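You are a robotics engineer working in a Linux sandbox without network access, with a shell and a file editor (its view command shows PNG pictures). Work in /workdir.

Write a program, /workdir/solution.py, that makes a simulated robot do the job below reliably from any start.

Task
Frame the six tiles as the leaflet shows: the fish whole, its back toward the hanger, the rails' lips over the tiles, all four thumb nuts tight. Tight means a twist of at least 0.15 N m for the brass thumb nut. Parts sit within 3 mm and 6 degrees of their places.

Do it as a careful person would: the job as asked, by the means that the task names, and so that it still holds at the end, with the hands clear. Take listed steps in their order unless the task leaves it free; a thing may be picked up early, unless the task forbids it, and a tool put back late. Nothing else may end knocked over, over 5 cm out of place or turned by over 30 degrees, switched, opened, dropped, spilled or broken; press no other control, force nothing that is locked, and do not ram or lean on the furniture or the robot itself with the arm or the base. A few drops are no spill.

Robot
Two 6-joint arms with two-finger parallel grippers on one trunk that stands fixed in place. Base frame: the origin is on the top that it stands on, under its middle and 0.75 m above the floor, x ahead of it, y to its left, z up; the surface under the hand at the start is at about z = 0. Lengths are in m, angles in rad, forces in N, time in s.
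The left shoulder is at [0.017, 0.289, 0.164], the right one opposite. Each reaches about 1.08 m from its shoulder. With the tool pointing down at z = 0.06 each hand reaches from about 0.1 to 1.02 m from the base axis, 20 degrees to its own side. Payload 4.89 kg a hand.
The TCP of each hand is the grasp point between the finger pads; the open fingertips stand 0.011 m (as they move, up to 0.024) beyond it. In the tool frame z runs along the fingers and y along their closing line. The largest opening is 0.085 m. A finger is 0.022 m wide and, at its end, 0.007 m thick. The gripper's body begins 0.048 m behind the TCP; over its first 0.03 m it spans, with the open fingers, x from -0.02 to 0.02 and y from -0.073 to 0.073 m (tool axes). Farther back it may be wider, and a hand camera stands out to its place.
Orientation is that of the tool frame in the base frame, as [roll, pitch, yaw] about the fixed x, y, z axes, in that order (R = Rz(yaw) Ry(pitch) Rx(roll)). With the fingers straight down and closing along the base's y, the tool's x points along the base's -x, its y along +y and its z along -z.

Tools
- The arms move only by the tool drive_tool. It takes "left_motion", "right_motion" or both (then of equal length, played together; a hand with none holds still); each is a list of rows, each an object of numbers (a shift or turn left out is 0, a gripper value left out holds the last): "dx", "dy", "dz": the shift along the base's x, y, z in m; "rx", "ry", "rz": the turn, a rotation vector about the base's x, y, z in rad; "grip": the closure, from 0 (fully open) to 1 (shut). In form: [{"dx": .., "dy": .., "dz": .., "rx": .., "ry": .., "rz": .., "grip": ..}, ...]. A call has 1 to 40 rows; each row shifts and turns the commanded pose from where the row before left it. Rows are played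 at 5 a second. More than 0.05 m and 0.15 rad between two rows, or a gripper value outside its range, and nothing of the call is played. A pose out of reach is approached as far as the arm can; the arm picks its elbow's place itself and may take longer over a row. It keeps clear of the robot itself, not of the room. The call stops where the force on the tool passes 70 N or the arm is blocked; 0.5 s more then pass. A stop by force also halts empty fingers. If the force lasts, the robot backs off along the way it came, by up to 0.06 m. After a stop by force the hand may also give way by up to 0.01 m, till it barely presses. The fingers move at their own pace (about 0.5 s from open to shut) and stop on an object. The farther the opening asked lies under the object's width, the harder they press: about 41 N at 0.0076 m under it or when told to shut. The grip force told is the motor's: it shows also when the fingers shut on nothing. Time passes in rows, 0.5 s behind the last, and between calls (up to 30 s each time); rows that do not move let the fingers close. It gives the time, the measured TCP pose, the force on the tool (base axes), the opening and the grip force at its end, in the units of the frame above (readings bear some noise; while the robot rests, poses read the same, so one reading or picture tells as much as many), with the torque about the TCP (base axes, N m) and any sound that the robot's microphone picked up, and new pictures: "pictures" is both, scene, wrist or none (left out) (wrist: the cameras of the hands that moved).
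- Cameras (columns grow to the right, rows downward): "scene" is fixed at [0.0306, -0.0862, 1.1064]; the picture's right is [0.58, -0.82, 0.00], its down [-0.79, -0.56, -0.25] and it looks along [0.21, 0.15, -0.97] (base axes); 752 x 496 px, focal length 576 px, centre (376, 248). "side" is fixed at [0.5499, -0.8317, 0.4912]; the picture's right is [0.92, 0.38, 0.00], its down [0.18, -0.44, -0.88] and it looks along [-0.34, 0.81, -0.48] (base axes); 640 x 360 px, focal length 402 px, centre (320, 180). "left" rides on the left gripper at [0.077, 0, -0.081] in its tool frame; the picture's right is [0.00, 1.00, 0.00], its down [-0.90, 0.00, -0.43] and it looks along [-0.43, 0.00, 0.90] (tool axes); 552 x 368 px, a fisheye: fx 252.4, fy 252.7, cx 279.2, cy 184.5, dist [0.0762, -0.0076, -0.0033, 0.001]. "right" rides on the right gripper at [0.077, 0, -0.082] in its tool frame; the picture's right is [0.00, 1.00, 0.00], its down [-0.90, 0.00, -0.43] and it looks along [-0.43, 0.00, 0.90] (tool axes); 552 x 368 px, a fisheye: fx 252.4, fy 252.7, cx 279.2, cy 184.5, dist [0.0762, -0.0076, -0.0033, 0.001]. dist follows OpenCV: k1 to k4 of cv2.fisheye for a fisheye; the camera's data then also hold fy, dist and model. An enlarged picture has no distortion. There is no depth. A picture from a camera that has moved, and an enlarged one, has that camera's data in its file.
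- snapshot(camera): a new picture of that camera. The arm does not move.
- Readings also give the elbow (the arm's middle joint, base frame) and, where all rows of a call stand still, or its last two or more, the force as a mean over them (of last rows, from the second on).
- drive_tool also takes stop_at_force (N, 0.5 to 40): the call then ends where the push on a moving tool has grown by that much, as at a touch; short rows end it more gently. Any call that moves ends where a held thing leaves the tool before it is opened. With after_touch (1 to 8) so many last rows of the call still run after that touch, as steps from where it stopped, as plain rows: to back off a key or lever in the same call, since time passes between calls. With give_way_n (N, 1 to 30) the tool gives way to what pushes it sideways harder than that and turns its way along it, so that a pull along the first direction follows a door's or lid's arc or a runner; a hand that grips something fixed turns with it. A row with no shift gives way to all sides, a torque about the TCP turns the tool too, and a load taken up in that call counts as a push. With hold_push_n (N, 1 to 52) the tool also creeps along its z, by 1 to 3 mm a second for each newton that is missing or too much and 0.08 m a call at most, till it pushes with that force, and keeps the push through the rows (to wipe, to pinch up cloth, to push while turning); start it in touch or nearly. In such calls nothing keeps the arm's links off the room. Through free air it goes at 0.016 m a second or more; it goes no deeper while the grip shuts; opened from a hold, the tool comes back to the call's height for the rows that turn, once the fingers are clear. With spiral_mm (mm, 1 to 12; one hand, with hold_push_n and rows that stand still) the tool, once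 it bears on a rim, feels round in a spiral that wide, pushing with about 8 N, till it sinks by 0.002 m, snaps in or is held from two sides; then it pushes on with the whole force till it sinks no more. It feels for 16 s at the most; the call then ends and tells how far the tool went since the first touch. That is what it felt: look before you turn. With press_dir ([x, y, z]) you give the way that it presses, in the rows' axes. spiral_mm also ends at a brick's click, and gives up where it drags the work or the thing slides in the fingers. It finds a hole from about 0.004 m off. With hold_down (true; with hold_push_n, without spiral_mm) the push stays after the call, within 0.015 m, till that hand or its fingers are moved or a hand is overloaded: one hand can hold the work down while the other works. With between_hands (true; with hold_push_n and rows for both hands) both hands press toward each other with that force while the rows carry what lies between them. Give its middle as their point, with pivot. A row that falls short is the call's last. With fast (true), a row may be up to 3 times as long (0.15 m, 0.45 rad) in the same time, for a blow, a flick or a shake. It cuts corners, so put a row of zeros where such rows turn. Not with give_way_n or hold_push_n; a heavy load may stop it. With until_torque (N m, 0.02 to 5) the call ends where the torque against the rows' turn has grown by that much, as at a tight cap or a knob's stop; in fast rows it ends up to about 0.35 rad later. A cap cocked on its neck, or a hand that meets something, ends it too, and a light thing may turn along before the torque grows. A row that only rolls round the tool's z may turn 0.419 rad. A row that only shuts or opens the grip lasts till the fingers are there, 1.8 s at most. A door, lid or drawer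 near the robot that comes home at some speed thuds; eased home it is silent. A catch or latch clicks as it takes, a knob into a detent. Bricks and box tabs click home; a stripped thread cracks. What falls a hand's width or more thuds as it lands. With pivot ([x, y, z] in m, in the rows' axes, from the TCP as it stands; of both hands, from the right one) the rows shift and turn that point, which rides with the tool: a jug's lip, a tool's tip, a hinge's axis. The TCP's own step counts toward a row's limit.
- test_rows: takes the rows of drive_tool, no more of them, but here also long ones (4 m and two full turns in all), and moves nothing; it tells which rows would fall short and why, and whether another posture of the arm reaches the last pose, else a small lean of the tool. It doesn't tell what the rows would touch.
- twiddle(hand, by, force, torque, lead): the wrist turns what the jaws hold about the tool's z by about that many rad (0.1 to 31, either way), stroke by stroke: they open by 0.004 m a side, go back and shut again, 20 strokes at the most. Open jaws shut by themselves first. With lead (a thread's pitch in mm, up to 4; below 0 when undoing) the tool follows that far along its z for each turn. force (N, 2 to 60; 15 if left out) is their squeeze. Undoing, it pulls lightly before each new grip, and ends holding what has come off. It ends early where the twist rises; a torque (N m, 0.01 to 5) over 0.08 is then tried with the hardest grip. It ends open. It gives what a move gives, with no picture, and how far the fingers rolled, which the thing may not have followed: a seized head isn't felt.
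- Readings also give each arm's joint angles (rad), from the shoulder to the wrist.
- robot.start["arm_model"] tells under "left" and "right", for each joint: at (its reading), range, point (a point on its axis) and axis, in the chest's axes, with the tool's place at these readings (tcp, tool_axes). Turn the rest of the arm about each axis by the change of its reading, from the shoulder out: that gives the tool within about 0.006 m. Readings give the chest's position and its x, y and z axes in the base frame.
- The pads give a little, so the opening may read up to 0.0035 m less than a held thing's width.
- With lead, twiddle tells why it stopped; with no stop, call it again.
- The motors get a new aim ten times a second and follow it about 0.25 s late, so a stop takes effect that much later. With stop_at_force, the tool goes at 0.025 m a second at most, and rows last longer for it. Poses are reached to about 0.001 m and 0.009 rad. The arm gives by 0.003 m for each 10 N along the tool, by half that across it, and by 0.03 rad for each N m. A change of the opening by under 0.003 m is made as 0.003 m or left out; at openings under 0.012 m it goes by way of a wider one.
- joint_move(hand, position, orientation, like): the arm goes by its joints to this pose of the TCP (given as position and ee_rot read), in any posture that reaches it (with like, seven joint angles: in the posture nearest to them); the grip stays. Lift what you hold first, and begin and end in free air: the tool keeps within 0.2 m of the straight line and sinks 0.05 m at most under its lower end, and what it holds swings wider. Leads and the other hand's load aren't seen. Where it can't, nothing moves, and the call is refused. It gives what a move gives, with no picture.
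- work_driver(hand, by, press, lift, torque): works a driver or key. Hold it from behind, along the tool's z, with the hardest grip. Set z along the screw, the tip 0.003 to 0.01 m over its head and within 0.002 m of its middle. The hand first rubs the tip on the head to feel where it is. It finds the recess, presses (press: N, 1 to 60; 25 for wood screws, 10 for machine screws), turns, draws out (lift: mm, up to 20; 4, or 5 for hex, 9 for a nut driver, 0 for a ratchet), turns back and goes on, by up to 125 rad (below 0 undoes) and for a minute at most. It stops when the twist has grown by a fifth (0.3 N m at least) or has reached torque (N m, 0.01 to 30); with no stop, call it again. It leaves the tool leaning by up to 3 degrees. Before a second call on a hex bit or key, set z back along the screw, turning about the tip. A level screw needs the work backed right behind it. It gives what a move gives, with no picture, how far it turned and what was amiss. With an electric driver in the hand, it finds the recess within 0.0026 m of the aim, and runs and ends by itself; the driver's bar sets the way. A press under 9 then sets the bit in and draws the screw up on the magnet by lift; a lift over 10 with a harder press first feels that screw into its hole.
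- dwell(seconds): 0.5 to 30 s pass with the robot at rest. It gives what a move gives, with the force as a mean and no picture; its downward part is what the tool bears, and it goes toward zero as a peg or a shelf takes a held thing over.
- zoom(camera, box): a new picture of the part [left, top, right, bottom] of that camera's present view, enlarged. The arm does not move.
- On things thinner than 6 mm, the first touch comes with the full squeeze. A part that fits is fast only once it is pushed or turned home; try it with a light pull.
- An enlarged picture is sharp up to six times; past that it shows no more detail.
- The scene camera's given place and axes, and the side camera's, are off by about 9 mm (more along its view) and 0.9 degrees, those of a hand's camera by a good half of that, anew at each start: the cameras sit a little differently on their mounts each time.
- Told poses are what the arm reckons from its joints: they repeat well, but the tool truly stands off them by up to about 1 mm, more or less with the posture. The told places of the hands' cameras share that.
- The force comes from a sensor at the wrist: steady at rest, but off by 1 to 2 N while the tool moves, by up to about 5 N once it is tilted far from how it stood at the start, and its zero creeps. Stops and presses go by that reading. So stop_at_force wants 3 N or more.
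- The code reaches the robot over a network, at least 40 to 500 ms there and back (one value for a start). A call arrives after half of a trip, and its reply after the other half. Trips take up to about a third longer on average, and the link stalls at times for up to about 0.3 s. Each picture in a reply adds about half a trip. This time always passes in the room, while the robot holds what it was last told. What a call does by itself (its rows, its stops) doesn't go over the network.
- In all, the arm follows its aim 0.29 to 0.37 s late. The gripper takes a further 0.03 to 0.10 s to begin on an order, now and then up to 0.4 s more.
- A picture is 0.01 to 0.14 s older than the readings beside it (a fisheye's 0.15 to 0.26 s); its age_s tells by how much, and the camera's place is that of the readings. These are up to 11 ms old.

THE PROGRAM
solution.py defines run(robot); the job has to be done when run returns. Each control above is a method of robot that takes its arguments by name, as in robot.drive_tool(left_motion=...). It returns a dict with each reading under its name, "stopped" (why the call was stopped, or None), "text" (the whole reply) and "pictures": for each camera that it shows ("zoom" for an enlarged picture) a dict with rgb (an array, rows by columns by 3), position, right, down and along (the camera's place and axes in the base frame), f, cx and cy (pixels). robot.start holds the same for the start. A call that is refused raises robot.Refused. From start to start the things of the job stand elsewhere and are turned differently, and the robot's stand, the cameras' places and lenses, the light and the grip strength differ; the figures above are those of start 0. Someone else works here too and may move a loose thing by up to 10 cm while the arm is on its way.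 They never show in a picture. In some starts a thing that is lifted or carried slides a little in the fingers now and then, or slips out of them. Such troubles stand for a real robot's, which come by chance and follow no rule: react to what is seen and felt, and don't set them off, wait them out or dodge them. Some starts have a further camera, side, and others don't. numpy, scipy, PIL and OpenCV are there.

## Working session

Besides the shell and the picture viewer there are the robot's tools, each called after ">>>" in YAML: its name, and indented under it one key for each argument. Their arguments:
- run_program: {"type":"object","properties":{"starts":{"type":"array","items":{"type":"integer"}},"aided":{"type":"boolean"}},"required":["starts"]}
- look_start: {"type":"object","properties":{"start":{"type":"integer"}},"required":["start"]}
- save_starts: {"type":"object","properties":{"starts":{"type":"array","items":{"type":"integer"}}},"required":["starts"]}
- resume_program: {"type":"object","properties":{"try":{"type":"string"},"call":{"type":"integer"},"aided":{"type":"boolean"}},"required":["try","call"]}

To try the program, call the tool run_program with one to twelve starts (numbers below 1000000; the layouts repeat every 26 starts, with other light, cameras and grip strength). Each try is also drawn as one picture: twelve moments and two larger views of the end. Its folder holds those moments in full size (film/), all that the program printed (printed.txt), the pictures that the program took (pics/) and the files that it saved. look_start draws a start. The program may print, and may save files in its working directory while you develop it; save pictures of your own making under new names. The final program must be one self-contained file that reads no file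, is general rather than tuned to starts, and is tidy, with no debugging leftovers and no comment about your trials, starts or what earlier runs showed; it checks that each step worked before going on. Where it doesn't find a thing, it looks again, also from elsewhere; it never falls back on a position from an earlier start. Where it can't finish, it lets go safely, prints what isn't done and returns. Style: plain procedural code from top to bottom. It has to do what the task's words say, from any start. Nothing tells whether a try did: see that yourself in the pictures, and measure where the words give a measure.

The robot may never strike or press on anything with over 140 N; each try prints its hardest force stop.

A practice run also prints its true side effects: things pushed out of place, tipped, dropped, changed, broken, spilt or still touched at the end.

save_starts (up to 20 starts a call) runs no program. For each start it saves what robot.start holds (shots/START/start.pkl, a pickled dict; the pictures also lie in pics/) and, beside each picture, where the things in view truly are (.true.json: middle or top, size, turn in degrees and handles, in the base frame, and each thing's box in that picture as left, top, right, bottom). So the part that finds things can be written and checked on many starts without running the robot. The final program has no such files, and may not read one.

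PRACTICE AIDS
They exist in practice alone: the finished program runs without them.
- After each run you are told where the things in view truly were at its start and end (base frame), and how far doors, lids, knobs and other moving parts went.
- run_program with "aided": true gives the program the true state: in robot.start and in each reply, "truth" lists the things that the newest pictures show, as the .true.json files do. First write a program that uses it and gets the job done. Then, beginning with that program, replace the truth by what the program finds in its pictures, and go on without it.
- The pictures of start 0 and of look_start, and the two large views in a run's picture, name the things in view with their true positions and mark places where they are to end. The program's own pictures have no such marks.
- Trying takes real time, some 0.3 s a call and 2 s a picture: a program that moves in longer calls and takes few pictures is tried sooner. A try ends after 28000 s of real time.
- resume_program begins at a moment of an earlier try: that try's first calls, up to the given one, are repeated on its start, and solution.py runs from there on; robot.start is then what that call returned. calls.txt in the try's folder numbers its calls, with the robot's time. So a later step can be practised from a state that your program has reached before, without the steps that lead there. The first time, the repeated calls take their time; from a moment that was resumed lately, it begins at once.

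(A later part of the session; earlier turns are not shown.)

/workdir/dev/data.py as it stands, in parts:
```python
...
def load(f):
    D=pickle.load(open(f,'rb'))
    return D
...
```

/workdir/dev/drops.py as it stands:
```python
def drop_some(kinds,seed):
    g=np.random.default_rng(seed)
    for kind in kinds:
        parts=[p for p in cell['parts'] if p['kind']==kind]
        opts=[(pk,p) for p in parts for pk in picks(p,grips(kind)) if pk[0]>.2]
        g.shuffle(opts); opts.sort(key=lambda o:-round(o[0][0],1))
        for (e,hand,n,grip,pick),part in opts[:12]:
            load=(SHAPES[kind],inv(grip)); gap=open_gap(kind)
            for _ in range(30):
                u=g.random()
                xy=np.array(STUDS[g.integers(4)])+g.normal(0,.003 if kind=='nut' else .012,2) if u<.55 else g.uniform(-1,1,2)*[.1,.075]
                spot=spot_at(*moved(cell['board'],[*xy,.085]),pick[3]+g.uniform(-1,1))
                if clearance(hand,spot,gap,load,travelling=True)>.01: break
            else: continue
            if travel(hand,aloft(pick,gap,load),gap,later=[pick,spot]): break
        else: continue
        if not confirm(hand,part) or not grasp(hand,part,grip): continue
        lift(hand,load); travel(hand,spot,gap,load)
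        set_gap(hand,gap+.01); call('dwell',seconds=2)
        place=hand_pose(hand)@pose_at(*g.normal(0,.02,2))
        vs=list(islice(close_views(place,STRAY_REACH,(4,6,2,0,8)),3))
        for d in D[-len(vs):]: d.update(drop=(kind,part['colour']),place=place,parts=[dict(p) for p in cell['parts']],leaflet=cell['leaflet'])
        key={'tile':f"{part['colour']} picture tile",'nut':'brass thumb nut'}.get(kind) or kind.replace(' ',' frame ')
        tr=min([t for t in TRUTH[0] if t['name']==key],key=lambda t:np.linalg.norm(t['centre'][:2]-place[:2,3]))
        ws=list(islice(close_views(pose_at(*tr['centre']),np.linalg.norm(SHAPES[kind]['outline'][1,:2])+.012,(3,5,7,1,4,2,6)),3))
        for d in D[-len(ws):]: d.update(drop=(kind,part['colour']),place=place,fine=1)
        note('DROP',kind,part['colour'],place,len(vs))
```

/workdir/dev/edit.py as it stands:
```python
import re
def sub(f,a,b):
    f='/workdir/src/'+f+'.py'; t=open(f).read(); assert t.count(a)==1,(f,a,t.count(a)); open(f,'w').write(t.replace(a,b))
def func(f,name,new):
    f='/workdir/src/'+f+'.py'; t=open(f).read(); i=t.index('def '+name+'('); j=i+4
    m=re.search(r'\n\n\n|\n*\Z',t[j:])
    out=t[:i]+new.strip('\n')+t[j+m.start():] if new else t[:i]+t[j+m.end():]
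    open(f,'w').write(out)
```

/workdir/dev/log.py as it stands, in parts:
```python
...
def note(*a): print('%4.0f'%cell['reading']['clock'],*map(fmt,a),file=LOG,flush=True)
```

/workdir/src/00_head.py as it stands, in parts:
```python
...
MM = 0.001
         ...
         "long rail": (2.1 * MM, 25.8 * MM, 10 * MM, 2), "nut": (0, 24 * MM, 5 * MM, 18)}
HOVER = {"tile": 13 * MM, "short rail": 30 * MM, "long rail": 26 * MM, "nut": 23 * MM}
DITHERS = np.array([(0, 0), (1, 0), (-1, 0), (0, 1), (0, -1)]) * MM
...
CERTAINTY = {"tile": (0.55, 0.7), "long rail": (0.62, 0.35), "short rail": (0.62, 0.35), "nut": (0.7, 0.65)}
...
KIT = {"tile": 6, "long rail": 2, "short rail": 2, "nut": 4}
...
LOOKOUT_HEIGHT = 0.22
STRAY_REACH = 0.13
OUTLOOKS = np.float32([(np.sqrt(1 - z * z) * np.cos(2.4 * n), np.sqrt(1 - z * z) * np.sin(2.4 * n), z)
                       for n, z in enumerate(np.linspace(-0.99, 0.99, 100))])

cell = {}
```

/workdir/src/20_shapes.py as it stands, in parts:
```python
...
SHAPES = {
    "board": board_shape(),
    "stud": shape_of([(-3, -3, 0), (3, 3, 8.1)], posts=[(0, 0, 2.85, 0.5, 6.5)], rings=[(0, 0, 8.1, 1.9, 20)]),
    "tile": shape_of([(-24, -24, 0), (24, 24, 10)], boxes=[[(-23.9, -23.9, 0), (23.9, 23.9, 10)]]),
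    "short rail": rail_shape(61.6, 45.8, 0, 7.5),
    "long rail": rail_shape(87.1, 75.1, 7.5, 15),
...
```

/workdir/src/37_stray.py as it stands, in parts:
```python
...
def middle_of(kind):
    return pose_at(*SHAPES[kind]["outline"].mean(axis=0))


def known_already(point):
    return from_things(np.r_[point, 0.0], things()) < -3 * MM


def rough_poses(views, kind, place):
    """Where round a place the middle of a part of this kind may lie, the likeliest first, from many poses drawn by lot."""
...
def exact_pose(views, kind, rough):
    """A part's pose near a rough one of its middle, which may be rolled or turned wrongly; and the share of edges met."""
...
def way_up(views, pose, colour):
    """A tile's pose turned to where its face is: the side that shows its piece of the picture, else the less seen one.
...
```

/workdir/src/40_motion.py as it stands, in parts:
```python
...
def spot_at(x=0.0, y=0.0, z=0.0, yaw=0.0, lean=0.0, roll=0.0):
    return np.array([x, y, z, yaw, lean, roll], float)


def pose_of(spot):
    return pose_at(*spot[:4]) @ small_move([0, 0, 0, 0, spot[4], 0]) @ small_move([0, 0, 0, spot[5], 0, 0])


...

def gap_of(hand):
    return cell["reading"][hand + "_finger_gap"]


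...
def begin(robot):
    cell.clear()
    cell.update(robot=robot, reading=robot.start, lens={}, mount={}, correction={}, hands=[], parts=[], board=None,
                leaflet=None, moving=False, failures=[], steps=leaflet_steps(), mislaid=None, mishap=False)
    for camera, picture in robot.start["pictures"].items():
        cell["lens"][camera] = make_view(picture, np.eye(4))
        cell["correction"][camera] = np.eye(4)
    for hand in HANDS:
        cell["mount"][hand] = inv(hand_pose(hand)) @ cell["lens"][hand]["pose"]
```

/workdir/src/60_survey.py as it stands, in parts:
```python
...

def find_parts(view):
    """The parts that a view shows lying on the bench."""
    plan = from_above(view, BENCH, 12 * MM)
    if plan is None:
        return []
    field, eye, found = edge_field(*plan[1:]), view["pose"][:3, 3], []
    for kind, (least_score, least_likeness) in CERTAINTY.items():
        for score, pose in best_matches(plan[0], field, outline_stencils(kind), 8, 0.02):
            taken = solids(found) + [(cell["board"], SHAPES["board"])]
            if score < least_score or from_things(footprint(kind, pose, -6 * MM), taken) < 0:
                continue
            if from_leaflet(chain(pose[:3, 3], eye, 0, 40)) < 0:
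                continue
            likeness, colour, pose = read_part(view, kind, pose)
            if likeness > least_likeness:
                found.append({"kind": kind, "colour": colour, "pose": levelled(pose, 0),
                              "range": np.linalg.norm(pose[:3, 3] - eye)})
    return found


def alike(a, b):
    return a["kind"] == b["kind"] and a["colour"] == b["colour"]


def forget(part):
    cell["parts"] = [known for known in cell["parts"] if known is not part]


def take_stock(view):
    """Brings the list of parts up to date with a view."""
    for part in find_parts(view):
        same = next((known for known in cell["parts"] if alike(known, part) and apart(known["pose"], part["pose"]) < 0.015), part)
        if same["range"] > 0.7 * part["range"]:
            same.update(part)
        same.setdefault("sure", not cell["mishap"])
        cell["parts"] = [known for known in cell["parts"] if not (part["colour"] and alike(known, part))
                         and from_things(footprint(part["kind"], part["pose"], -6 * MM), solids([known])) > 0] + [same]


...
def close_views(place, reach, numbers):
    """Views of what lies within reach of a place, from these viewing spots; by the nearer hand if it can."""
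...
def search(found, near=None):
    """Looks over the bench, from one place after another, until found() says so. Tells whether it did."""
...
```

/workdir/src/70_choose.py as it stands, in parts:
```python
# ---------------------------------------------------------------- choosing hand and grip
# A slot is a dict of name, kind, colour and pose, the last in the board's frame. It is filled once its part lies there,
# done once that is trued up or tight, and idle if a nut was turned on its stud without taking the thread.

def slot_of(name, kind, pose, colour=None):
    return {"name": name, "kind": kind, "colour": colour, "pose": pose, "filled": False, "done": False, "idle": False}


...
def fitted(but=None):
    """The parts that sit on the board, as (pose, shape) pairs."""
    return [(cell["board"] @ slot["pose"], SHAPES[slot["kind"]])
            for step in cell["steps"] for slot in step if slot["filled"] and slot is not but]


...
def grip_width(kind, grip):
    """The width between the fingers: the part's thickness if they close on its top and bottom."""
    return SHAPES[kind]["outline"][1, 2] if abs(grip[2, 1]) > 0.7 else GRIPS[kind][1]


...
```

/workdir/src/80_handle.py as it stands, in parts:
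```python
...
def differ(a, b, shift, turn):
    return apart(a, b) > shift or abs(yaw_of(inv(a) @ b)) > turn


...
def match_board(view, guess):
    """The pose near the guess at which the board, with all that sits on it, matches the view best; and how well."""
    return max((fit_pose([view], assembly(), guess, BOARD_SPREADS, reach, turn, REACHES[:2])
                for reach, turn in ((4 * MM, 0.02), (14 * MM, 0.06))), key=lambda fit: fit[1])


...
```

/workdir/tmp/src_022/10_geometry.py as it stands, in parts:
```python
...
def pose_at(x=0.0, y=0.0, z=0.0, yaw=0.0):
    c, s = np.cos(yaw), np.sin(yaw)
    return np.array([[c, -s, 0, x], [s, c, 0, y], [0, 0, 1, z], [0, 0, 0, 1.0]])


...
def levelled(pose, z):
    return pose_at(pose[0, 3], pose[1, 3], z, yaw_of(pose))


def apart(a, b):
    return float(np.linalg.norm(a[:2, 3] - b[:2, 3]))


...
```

```bash
cd /workdir; for r in runs/019_start10 runs/020_start3 runs/020_start20 runs/020_start21; do echo "## $r"; grep -E "DROPPED|STOP|SOUND|GIVE" $r/log.txt | cut -c1-200; done; python3 - <<'P'
import glob,re,ast
import numpy as np
for f in sorted(glob.glob('/workdir/runs/0[12]*/log.txt')):
    if f<'/workdir/runs/016': continue
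    for l in open(f):
        m=re.match(r'\s*(\d+) load (\[.*?\]) (\S+)',l)
        if m:
            v=np.array(ast.literal_eval(m.group(2)))
            if len(v)==6 and (np.abs(v[:3]).max()>2.5 or np.abs(v[3:]).max()>1.5 or float(m.group(3))<.6): print(f.split('/')[-2],l.strip())
P
```

```text
## runs/019_start10
 213 STOP stopped in row 17 (left hand): the held thing left the tool; the commanded pose is now the measured one
 213 DROPPED tile [0.25, 0.011, 0.085, -1.987, 0.004]
## runs/020_start3
 150 STOP stopped in row 2 (left hand): the held thing left the tool; the commanded pose is now the measured one
 150 DROPPED tile [0.352, 0.415, 0.086, -0.097, -0.002]
 404 STOP stopped in row 4 (right hand): the held thing left the tool; the commanded pose is now the measured one
 404 DROPPED tile [0.15, 0.213, 0.086, 2.685, -0.003]
 455 STOP stopped in row 1 (right hand): the held thing left the tool; the commanded pose is now the measured one
 455 DROPPED tile [0.163, 0.025, 0.053, 3.703, -0.004]
 506 GIVE UP
## runs/020_start20
 545 STOP stopped in row 2 (right hand): the held thing left the tool; the commanded pose is now the measured one
 545 DROPPED long rail [0.44, -0.178, 0.085, -1.568, 0.002]
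 592 GIVE UP
## runs/020_start21
 198 STOP stopped in row 2 (right hand): the held thing left the tool; the commanded pose is now the measured one
 198 DROPPED tile [0.094, 0.153, 0.085, 1.477, -0.0]
 234 STOP stopped in row 9 (left hand): the held thing left the tool; the commanded pose is now the measured one
 234 DROPPED tile [0.268, 0.08, 0.085, -2.234, -0.002]
 262 GIVE UP
018_start17 295 load [0.7, 0.6, -1.2, 0.0, 1.8, -0.1] 0.96
018_start17 317 load [0.3, 0.6, -1.3, 0.2, 1.7, -0.2] 0.957
018_start17 341 load [0.8, 0.6, -1.1, 0.1, 1.8, -0.2] 0.999
018_start17 383 load [0.3, 0.6, -1.5, 0.1, 1.8, -0.3] 0.949
018_start17 428 load [0.6, 0.5, -1.6, 0.1, 1.8, -0.2] 0.997
019_start10 168 load [0.7, -0.9, -0.9, -0.1, 1.9, 0.2] 0.909
019_start17 252 load [1.3, 0.0, -1.0, -0.0, 2.5, 0.0] 0.983
019_start17 417 load [-0.2, 0.4, -0.9, 0.1, 1.6, -0.1] 0.884
019_start17 793 load [-0.2, 0.4, 0.9, 0.0, 1.7, -0.0] 0.785
020_start1 237 load [-0.9, -0.0, -0.7, 0.0, -4.5, -0.1] 1
020_start20 154 load [0.2, -0.2, -1.5, 0.1, -0.8, -0.2] 0.557
020_start20 243 load [-0.5, -0.0, -0.8, -0.0, -3.5, -0.0] 0.861
020_start20 279 load [0.3, 0.7, -1.2, 0.1, 1.6, -0.0] 0.948
020_start20 324 load [2.8, 0.5, -0.4, 0.0, 1.3, -0.1] 0.917
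020_start20 328 load [2.7, 0.4, -0.6, 0.1, 1.4, -0.2] 0.886
020_start20 507 load [-0.1, 0.1, -0.5, 0.0, -0.2, -0.0] 0.291
020_start20 527 load [-0.0, 0.1, -0.5, 0.0, 0.1, -0.0] 0.331
020_start3 192 load [-0.2, 0.2, -1.2, 0.1, 1.8, -0.1] 0.947
020_start3 235 load [0.6, 0.4, -0.3, 0.0, 2.6, -0.1] 0.771
020_start3 242 load [0.9, 0.3, -0.7, 0.0, 2.8, -0.1] 0.714
020_start3 246 load [0.8, 0.3, -0.6, 0.0, 2.8, -0.1] 0.757
020_start3 253 load [0.5, 0.4, -0.1, 0.0, 2.5, -0.1] 0.69
020_start3 260 load [0.8, 0.3, -0.5, 0.0, 2.8, -0.1] 0.755
020_start3 327 load [0.1, 0.4, -1.2, 0.0, 2.1, 0.0] 1
020_start3 330 load [0.1, 0.4, -1.2, 0.0, 2.2, 0.1] 1
020_start3 448 load [2.1, 0.6, 0.0, 0.1, -1.4, -0.2] 0.468
020_start3 452 load [2.1, 0.8, -1.1, 0.1, 2.3, -0.1] 0.618
020_start4 240 load [1.4, 0.0, -1.2, -0.1, 1.8, 0.2] 1
020_start4 244 load [1.0, -0.0, -0.8, -0.1, 1.6, 0.2] 0.93
020_start5 164 load [0.4, -0.3, -0.9, -0.0, -1.8, -0.0] 0.842
020_start5 253 load [0.7, 0.1, -0.3, 0.0, 2.0, -0.1] 0.966
020_start5 287 load [-0.8, 0.2, 0.5, 0.0, -2.8, 0.0] 0.841
020_start5 317 load [2.6, -1.3, -0.0, -0.1, 2.1, 0.3] 0.724
020_start5 384 load [3.5, -0.6, -0.9, -0.1, 1.5, 0.1] 0.802
020_start5 387 load [-3.1, -0.6, 0.4, -0.0, -6.1, -0.2] 0.58
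020_start5 393 load [3.3, -0.5, -1.5, -0.1, 0.3, 0.2] 0.786
020_start5 399 load [-2.8, -0.4, 0.5, -0.1, -5.6, 0.2] 0.534
020_start5 405 load [3.3, -0.5, -1.4, -0.1, 0.3, 0.2] 0.882
020_start5 455 load [0.5, 0.4, -0.4, 0.0, 2.1, 0.0] 0.766
020_start5 592 load [2.6, 0.0, 0.5, -0.0, 1.1, 0.6] 0.387
020_start5 614 load [2.7, -0.4, -0.5, -0.0, 0.7, -0.0] 0.454
020_start5 617 load [2.0, -0.4, -0.2, -0.0, 0.5, 0.1] 0.429
020_start5 640 load [1.6, -0.2, -0.8, -0.0, 0.4, 0.2] 0.463
020_start5 645 load [0.9, -0.2, -0.4, -0.0, -0.0, 0.2] 0.48
020_start5 650 load [1.0, -0.5, -0.9, -0.1, 0.2, -0.0] 0.477
020_start5 656 load [0.9, -0.3, -0.5, -0.0, 0.0, 0.2] 0.523
020_start5 661 load [0.9, -0.3, -0.5, -0.0, 0.0, 0.2] 0.511
020_start5 668 load [1.0, -0.5, -0.8, -0.0, 0.3, 0.0] 0.581
020_start5 674 load [1.0, -0.4, -0.8, -0.1, 0.3, -0.0] 0.473
020_start5 704 load [2.9, -0.1, -0.6, -0.0, 2.0, 0.5] 0.438
020_start5 728 load [0.7, -0.2, -0.2, -0.0, -0.2, 0.2] 0.478
020_start5 731 load [0.8, -0.4, -0.5, -0.1, 0.1, -0.0] 0.47
020_start5 736 load [0.9, -0.4, -0.5, -0.0, 0.3, 0.1] 0.458
020_start5 744 load [1.0, -0.4, -0.5, -0.0, 0.5, 0.0] 0.467
020_start5 750 load [1.0, -0.4, -0.5, -0.0, 0.4, 0.0] 0.495
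020_start5 755 load [0.9, -0.3, -0.3, -0.0, 0.3, 0.1] 0.475
020_start5 761 load [2.1, -0.5, -0.9, -0.1, 2.3, -0.2] 0.427
020_start5 783 load [1.8, -0.4, -0.7, -0.0, 0.5, 0.3] 0.434
020_start5 805 load [1.8, -0.3, -0.4, -0.0, 0.2, 0.2] 0.46
020_start5 808 load [1.7, -0.2, -0.1, -0.0, -0.0, 0.3] 0.483
020_start5 812 load [1.8, -0.3, -0.3, -0.0, 0.3, 0.2] 0.502
020_start5 820 load [1.9, -0.5, -0.6, -0.1, 0.6, -0.0] 0.463
020_start5 826 load [1.9, -0.4, -0.5, -0.0, 0.6, 0.1] 0.472
020_start5 834 load [1.9, -0.4, -0.5, -0.0, 0.6, 0.1] 0.524
020_start5 840 load [1.9, -0.4, -0.5, -0.0, 0.6, 0.1] 0.497
020_start5 870 load [0.7, -0.1, 0.2, -0.0, -0.5, -0.1] 0.474
020_start5 876 load [1.2, -0.4, -0.5, -0.0, 0.4, -0.3] 0.47
020_start5 881 load [1.2, -0.3, -0.3, -0.0, 0.4, -0.1] 0.522
020_start5 886 load [1.3, -0.3, -0.4, -0.0, 0.6, -0.1] 0.572
020_start5 892 load [0.9, -0.0, 1.0, -0.0, -0.4, 0.3] 0.406
022_start5 312 load [3.4, -0.4, -1.3, -0.1, 1.9, 0.3] 0.939
022_start5 317 load [3.2, -0.6, -2.0, -0.1, 0.4, 0.3] 0.836
022_start5 370 load [1.3, 0.0, -0.8, 0.1, 2.0, -0.2] 0.871
022_start5 537 load [2.0, -0.4, 0.5, -0.0, 1.9, -0.0] 0.814
022_start7 205 load [1.6, -1.1, -1.4, -0.1, 1.7, 0.1] 0.787
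022_start7 267 load [1.5, -1.2, -1.5, -0.1, 1.6, -0.1] 0.837
022_start7 372 load [-2.4, -1.1, 0.7, -0.1, -4.2, 0.2] 0.876
022_start7 428 load [0.5, -0.4, -0.9, -0.0, 2.4, -0.0] 0.631
022_start7 433 load [0.6, -0.1, -1.0, 0.0, 2.6, -0.1] 0.789
022_start7 513 load [1.5, -0.2, -1.6, 0.0, 2.6, -0.1] 0.895
022_start7 519 load [1.3, -0.2, -1.5, -0.1, 2.4, 0.3] 0.977
```

```bash
cd /workdir; grep -h " slot " runs/022_start5/log.txt runs/022_start7/log.txt runs/020_start1/log.txt runs/020_start4/log.txt | cut -c1-110 | head -90
```

```text
 171 slot pink tile [0.9, -0.9, 0.3, -0.0, -0.3, -0.1] 0.69
 203 slot blue tile [0.9, 1.2, -0.4, -0.2, -0.7, -0.0] 0.786
 217 slot blue tile [1.3, -0.7, 0.3, -0.2, -1.1, 0.1] 0.804
 256 slot yellow tile [-0.8, -0.7, 0.0, -0.0, 0.8, -0.0] 0.652
 288 slot purple tile [0.1, 0.6, -0.9, 1.0, -0.2, -0.3] 0.896
 327 slot green tile [-0.7, -8.7, -2.3, -0.2, -0.2, 0.1] 0.893
 341 slot green tile [0.2, 2.7, -0.5, 0.0, -0.7, -0.3] 0.556
 384 slot orange tile [-0.6, -9.4, -0.1, -0.4, -0.0, -0.3] 0.638
 398 slot orange tile [-1.2, 2.4, 1.0, 0.1, 1.1, 0.2] 0.765
 428 slot short rail at the tail [-0.0, -0.3, 0.2, 0.2, 0.3, -0.4] 0.778
 482 slot short rail at the head [0.1, -0.8, -0.5, 0.4, -0.5, -0.1] 0.781
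 600 slot long rail at the back [0.8, -0.0, -0.2, -0.2, -0.2, 0.2] 0.877
 650 slot long rail at the belly [-0.2, -0.8, 0.3, -0.0, -0.0, 0.0] 0.801
 792 slot thumb nut 3 [-0.2, 1.2, -1.0, -0.0, -1.0, -0.0] 0.716
 942 slot thumb nut 1 [-0.2, -0.4, -0.4, 0.0, -0.7, 0.0] 0.697
1125 slot thumb nut 2 [0.5, 0.4, -0.4, -0.1, 0.5, -0.0] 0.618
1339 slot thumb nut 4 [0.3, 0.2, 0.1, 0.3, 0.2, 0.0] 0.643
 223 slot pink tile [0.6, 2.3, -0.3, 0.2, 0.3, -0.3] 0.738
 237 slot pink tile [0.1, -0.8, 0.2, 0.1, 0.4, -0.2] 0.646
 284 slot blue tile [0.6, 0.8, -0.2, 0.1, -0.6, 0.1] 0.946
 318 slot yellow tile [1.5, -0.8, 1.0, 0.2, -0.2, 0.0] 0.665
 332 slot yellow tile [1.3, -0.8, 0.8, 0.0, -0.2, 0.1] 0.628
 345 slot yellow tile [0.9, -0.8, 0.7, 0.0, -0.3, -0.0] 0.646
 390 slot purple tile [-1.0, 0.7, 0.1, 0.6, -0.4, -0.4] 0.721
 445 slot green tile [0.0, -9.2, -0.5, -0.2, -0.8, -0.2] 0.706
 458 slot green tile [0.4, 0.8, 0.1, -0.0, -0.9, -0.2] 0.898
 530 slot orange tile [-0.8, -8.1, -0.1, -0.5, 0.6, -0.4] 0.851
 545 slot orange tile [-0.3, 0.6, -0.4, -0.3, 0.7, 0.0] 0.873
 579 slot short rail at the head [-0.5, 0.4, 0.9, 0.9, 0.9, 0.0] 0.817
 655 slot short rail at the tail [-0.3, -0.6, 0.9, -0.2, 0.0, -0.3] 0.788
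 690 slot long rail at the belly [0.7, -0.5, 0.4, -0.1, 0.5, 0.0] 0.877
 813 slot long rail at the back [-0.7, -0.1, 0.2, -0.1, 0.2, -0.2] 0.841
 974 slot thumb nut 1 [-0.1, -0.2, 0.2, 0.0, -0.3, -0.0] 0.705
1126 slot thumb nut 4 [0.1, -0.4, -0.1, -0.0, -0.3, -0.0] 0.624
1284 slot thumb nut 2 [-0.3, 0.2, -0.3, -0.1, 0.2, 0.0] 0.614
1560 slot thumb nut 3 [-0.5, 0.0, 0.0, 0.2, 0.0, 0.0] 0.624
 200 slot pink tile [0.2, 1.1, -0.2, -0.4, -0.2, -0.1] 0.907
 213 slot pink tile [0.1, -0.6, -0.3, -0.3, -0.3, -0.1] 0.673
 250 slot blue tile [-0.9, 0.5, -0.9, -0.1, 0.1, 0.2] 0.918
 265 slot blue tile [0.8, 0.5, -1.0, -0.1, -0.1, 0.1] 0.85
 192 slot pink tile [0.7, 0.3, 0.4, 0.6, 0.0, -0.5] 0.795
 224 slot blue tile [-0.3, 0.4, -0.8, -0.1, 0.2, 0.1] 0.944
 250 slot yellow tile [0.7, -0.1, -0.8, -0.2, 0.5, -0.3] 0.81
 262 slot yellow tile [0.1, -0.1, -0.8, -0.3, 0.5, 0.0] 0.793
 340 slot purple tile [0.1, 0.3, -0.7, 0.4, -0.1, 0.2] 0.866
```

```bash
cd /workdir; cat > tmp/e1.py <<'P'
exec(open('/workdir/dev/edit.py').read())
sub('00_head','"nut": 23 * MM}','"nut": 28 * MM}')
sub('00_head','STRAY_REACH = 0.13\n','STRAY_REACH = 0.13\nSHOVE = 25 * MM\nMOST_ATTEMPTS = 16\nMOST_SEARCHES = 2\n')
sub('40_motion','def gap_of(hand):','''def drawn_back(spot, distance):
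    return spot + spot_at(*pose_of(spot)[:3, 2]) * distance


def gap_of(hand):''')
sub('40_motion','mislaid=None, mishap=False)','mislaid=None, mishap=False,\n                attempts=0, searches=0)')

sub('60_survey','def find_parts(view):\n    """The parts that a view shows lying on the bench."""','def find_parts(view, kinds):\n    """The parts of these kinds that a view shows lying on the bench."""')
sub('60_survey','''    for kind, (least_score, least_likeness) in CERTAINTY.items():
''','''    for kind in kinds:
        least_score, least_likeness = CERTAINTY[kind]
''')
sub('60_survey','''def take_stock(view):
    """Brings the list of parts up to date with a view."""
    for part in find_parts(view):''','''def take_stock(view, kinds=tuple(KIT)):
    """Brings the list of parts up to date with a view."""
    for part in find_parts(view, kinds):''')
P
python3 tmp/e1.py
cat > src/75_recover.py <<'P'

# ---------------------------------------------------------------- looking for a part that isn't where it was

def candidates(slot):
    return [part for part in cell["parts"] if alike(part, slot)]


def vacant(step):
    return [slot for slot in step if not slot["filled"]]


def all_at_hand(step):
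    return len(candidates(step[0])) >= len(vacant(step))


def mislay(place, mishap):
    """Notes where a part was last. After a mishap it may lie any way up."""
    cell["mislaid"], cell["mishap"] = place, cell["mishap"] or mishap
    note("MISLAID", place, mishap)


def lies_in(slot, pose):
    """Whether a part at this pose has come to lie in the slot, near enough to be finished there."""
    offset = inv(cell["board"] @ slot["pose"]) @ pose
    shift, height, tilt, turn = SLOT_REACH[slot["kind"]]
    return (not slot["idle"] and not differ(offset, np.eye(4), shift, turn) and -3 * MM < offset[2, 3] < height
            and offset[2, 2] > np.cos(tilt))


def examine(step, rough):
    """Looks closely at a rough pose of a part's middle. If such a part as the step wants lies there, takes note of it."""
    kind, colour = step[0]["kind"], step[0]["colour"]
    reach = np.linalg.norm(SHAPES[kind]["outline"][1, :2]) + 0.016
    views = list(islice(close_views(rough, reach, np.roll((3, 5, 7, 1, 4, 2, 6), -cell["attempts"])), 3))
    pose, share = exact_pose(views, kind, rough) if views else (None, 0.0)
    note("examine", kind, colour, rough, pose, share)
    if share < 0.55 or known_already((pose @ middle_of(kind))[:3, 3]):
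        return False
    if kind == "tile":
        pose = way_up(views, pose, colour)
    elif kind == "nut":
        pose = pose @ pose_at(yaw=np.arctan2(pose[2, 1], pose[2, 0]))
    if pose is None:
        return False
    for slot in vacant(step):
        if lies_in(slot, pose):
            slot.update(filled=True, offset=inv(cell["board"] @ slot["pose"]) @ pose)
            return True
    flat = pose[2, 2] > np.cos(0.1 if kind == "nut" else 0.04) and pose[2, 3] < 2.5 * MM
    cell["parts"].append({"kind": kind, "colour": colour, "pose": levelled(pose, 0) if flat else pose, "range": 0.0, "sure": True})
    return True


def make_sure(step):
    """Examines the step's parts that may not lie the right way up."""
    for part in candidates(step[0]):
        if not part["sure"]:
            forget(part)
            examine(step, part["pose"] @ middle_of(part["kind"]))


def look_round(step, place):
    """Looks round a place for a part that the step wants, however it may lie. Tells whether all are at hand then."""
    kind, views = step[0]["kind"], []
    for view in islice(close_views(place, STRAY_REACH, np.roll((4, 6, 2, 0, 8), -cell["attempts"])), 3):
        views.append(view)
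        take_stock(view, [kind])
        if all_at_hand(step):
            make_sure(step)
        if all_at_hand(step):
            return True
    if views and apart(place, cell["board"]) < 2 * STRAY_REACH:
        follow_board(views)
    for rough in islice(rough_poses(views, kind, place), 3) if views else ():
        if examine(step, rough) and all_at_hand(step):
            return True
    return False


def follow_board(views):
    """Brings the board's pose up to date with the view that shows it best."""
    pose, share = max((match_board(view, cell["board"]) for view in views), key=lambda fit: fit[1])
    if share > 0.6:
        cell["board"] = levelled(pose, 0)


def look_for(step):
    """Looks for what the step lacks: where a part was last, on the board, all over the bench, and then patch by patch."""
    places = [place for place in (cell["mislaid"], cell["board"]) if place is not None]
    if any(look_round(step, place) for place in places):
        return
    cell["searches"] += 1
    if not search(lambda: all_at_hand(step), places[0]):
        patches = [pose_at(x, y) for x in (0.08, 0.24, 0.4) for y in np.arange(-0.48, 0.49, 0.16)]
        for patch in sorted(patches, key=lambda patch: apart(patch, places[0])):
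            if look_round(step, patch):
                return
P
cat > tmp/e2.py <<'P'
exec(open('/workdir/dev/edit.py').read())
sub('00_head','SHOVE = 25 * MM\n','''SHOVE = 25 * MM

# For each kind: the shift, height, tilt and turn within which a part that has fallen counts as lying in a slot.
SLOT_REACH = {"tile": (11 * MM, 3.5 * MM, 0.08, 0.25), "short rail": (3 * MM, 2.5 * MM, 0.06, 0.05),
              "long rail": (3 * MM, 2.5 * MM, 0.06, 0.05), "nut": (2 * MM, 7.5 * MM, 0.12, np.inf)}
''')
sub('70_choose','''# A slot is a dict of name, kind, colour and pose, the last in the board's frame. It is filled once its part lies there,
# done once that is trued up or tight, and idle if a nut was turned on its stud without taking the thread.
''','''# A slot is a dict of name, kind, colour and pose, the last in the board's frame. It is filled once its part lies there,
# at some offset; done once that is trued up or tight; and idle if a nut was turned on it without taking the thread.
''')
sub('70_choose','''    return {"name": name, "kind": kind, "colour": colour, "pose": pose, "filled": False, "done": False, "idle": False}''',
'''    return {"name": name, "kind": kind, "colour": colour, "pose": pose, "offset": np.eye(4),
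            "filled": False, "done": False, "idle": False}''')
sub('70_choose','''    return [(cell["board"] @ slot["pose"], SHAPES[slot["kind"]])
''','''    return [(cell["board"] @ slot["pose"], SHAPES[slot["kind"]])
''')

func('80_handle','holds','''
def holds(hand, load):
    """Whether the fingers stand as far apart as they do on this load."""
    return -7 * MM < gap_of(hand) - grip_width(load[0], inv(load[1])) < 4 * MM
''')
P
grep -n "grip_width\|open_gap\|holds(" src/*.py
```

```text
src/70_choose.py:46:def grip_width(kind, grip):
src/70_choose.py:51:def open_gap(kind, grip):
src/70_choose.py:52:    return grip_width(kind, grip) + GRIP_PLAY
src/70_choose.py:67:        width = grip_width(kind, inv(pose) @ hand)
src/70_choose.py:83:    gap, load = open_gap(kind, grip), (SHAPES[kind], inv(grip))
src/70_choose.py:163:    corners, balls = outline_corners(SHAPES[kind], inv(grip)), hand_balls(spots, open_gap(kind, grip))
src/80_handle.py:4:def holds(hand, kind):
src/80_handle.py:55:    close_on(hand, spot, open_gap(kind))
src/80_handle.py:56:    if holds(hand, kind):
src/80_handle.py:59:    set_gap(hand, open_gap(kind))
src/80_handle.py:110:    if travel(hand, aloft(spot, open_gap(kind), load), open_gap(kind), load):
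src/80_handle.py:219:        if goal is None or not holds(hand, kind):
src/80_handle.py:244:        if bears or not holds(hand, "nut"):
src/80_handle.py:294:    move(hand, start, gap=open_gap("tile"))
src/90_job.py:23:    gap = open_gap(kind)
src/90_job.py:37:    if plan["slot"] is not None and holds(hand, kind) and travel(hand, over_put, gap, load, [plan["put"]]):
src/90_job.py:39:    if holds(hand, kind) and not (plan["slot"] or {}).get("filled"):
```

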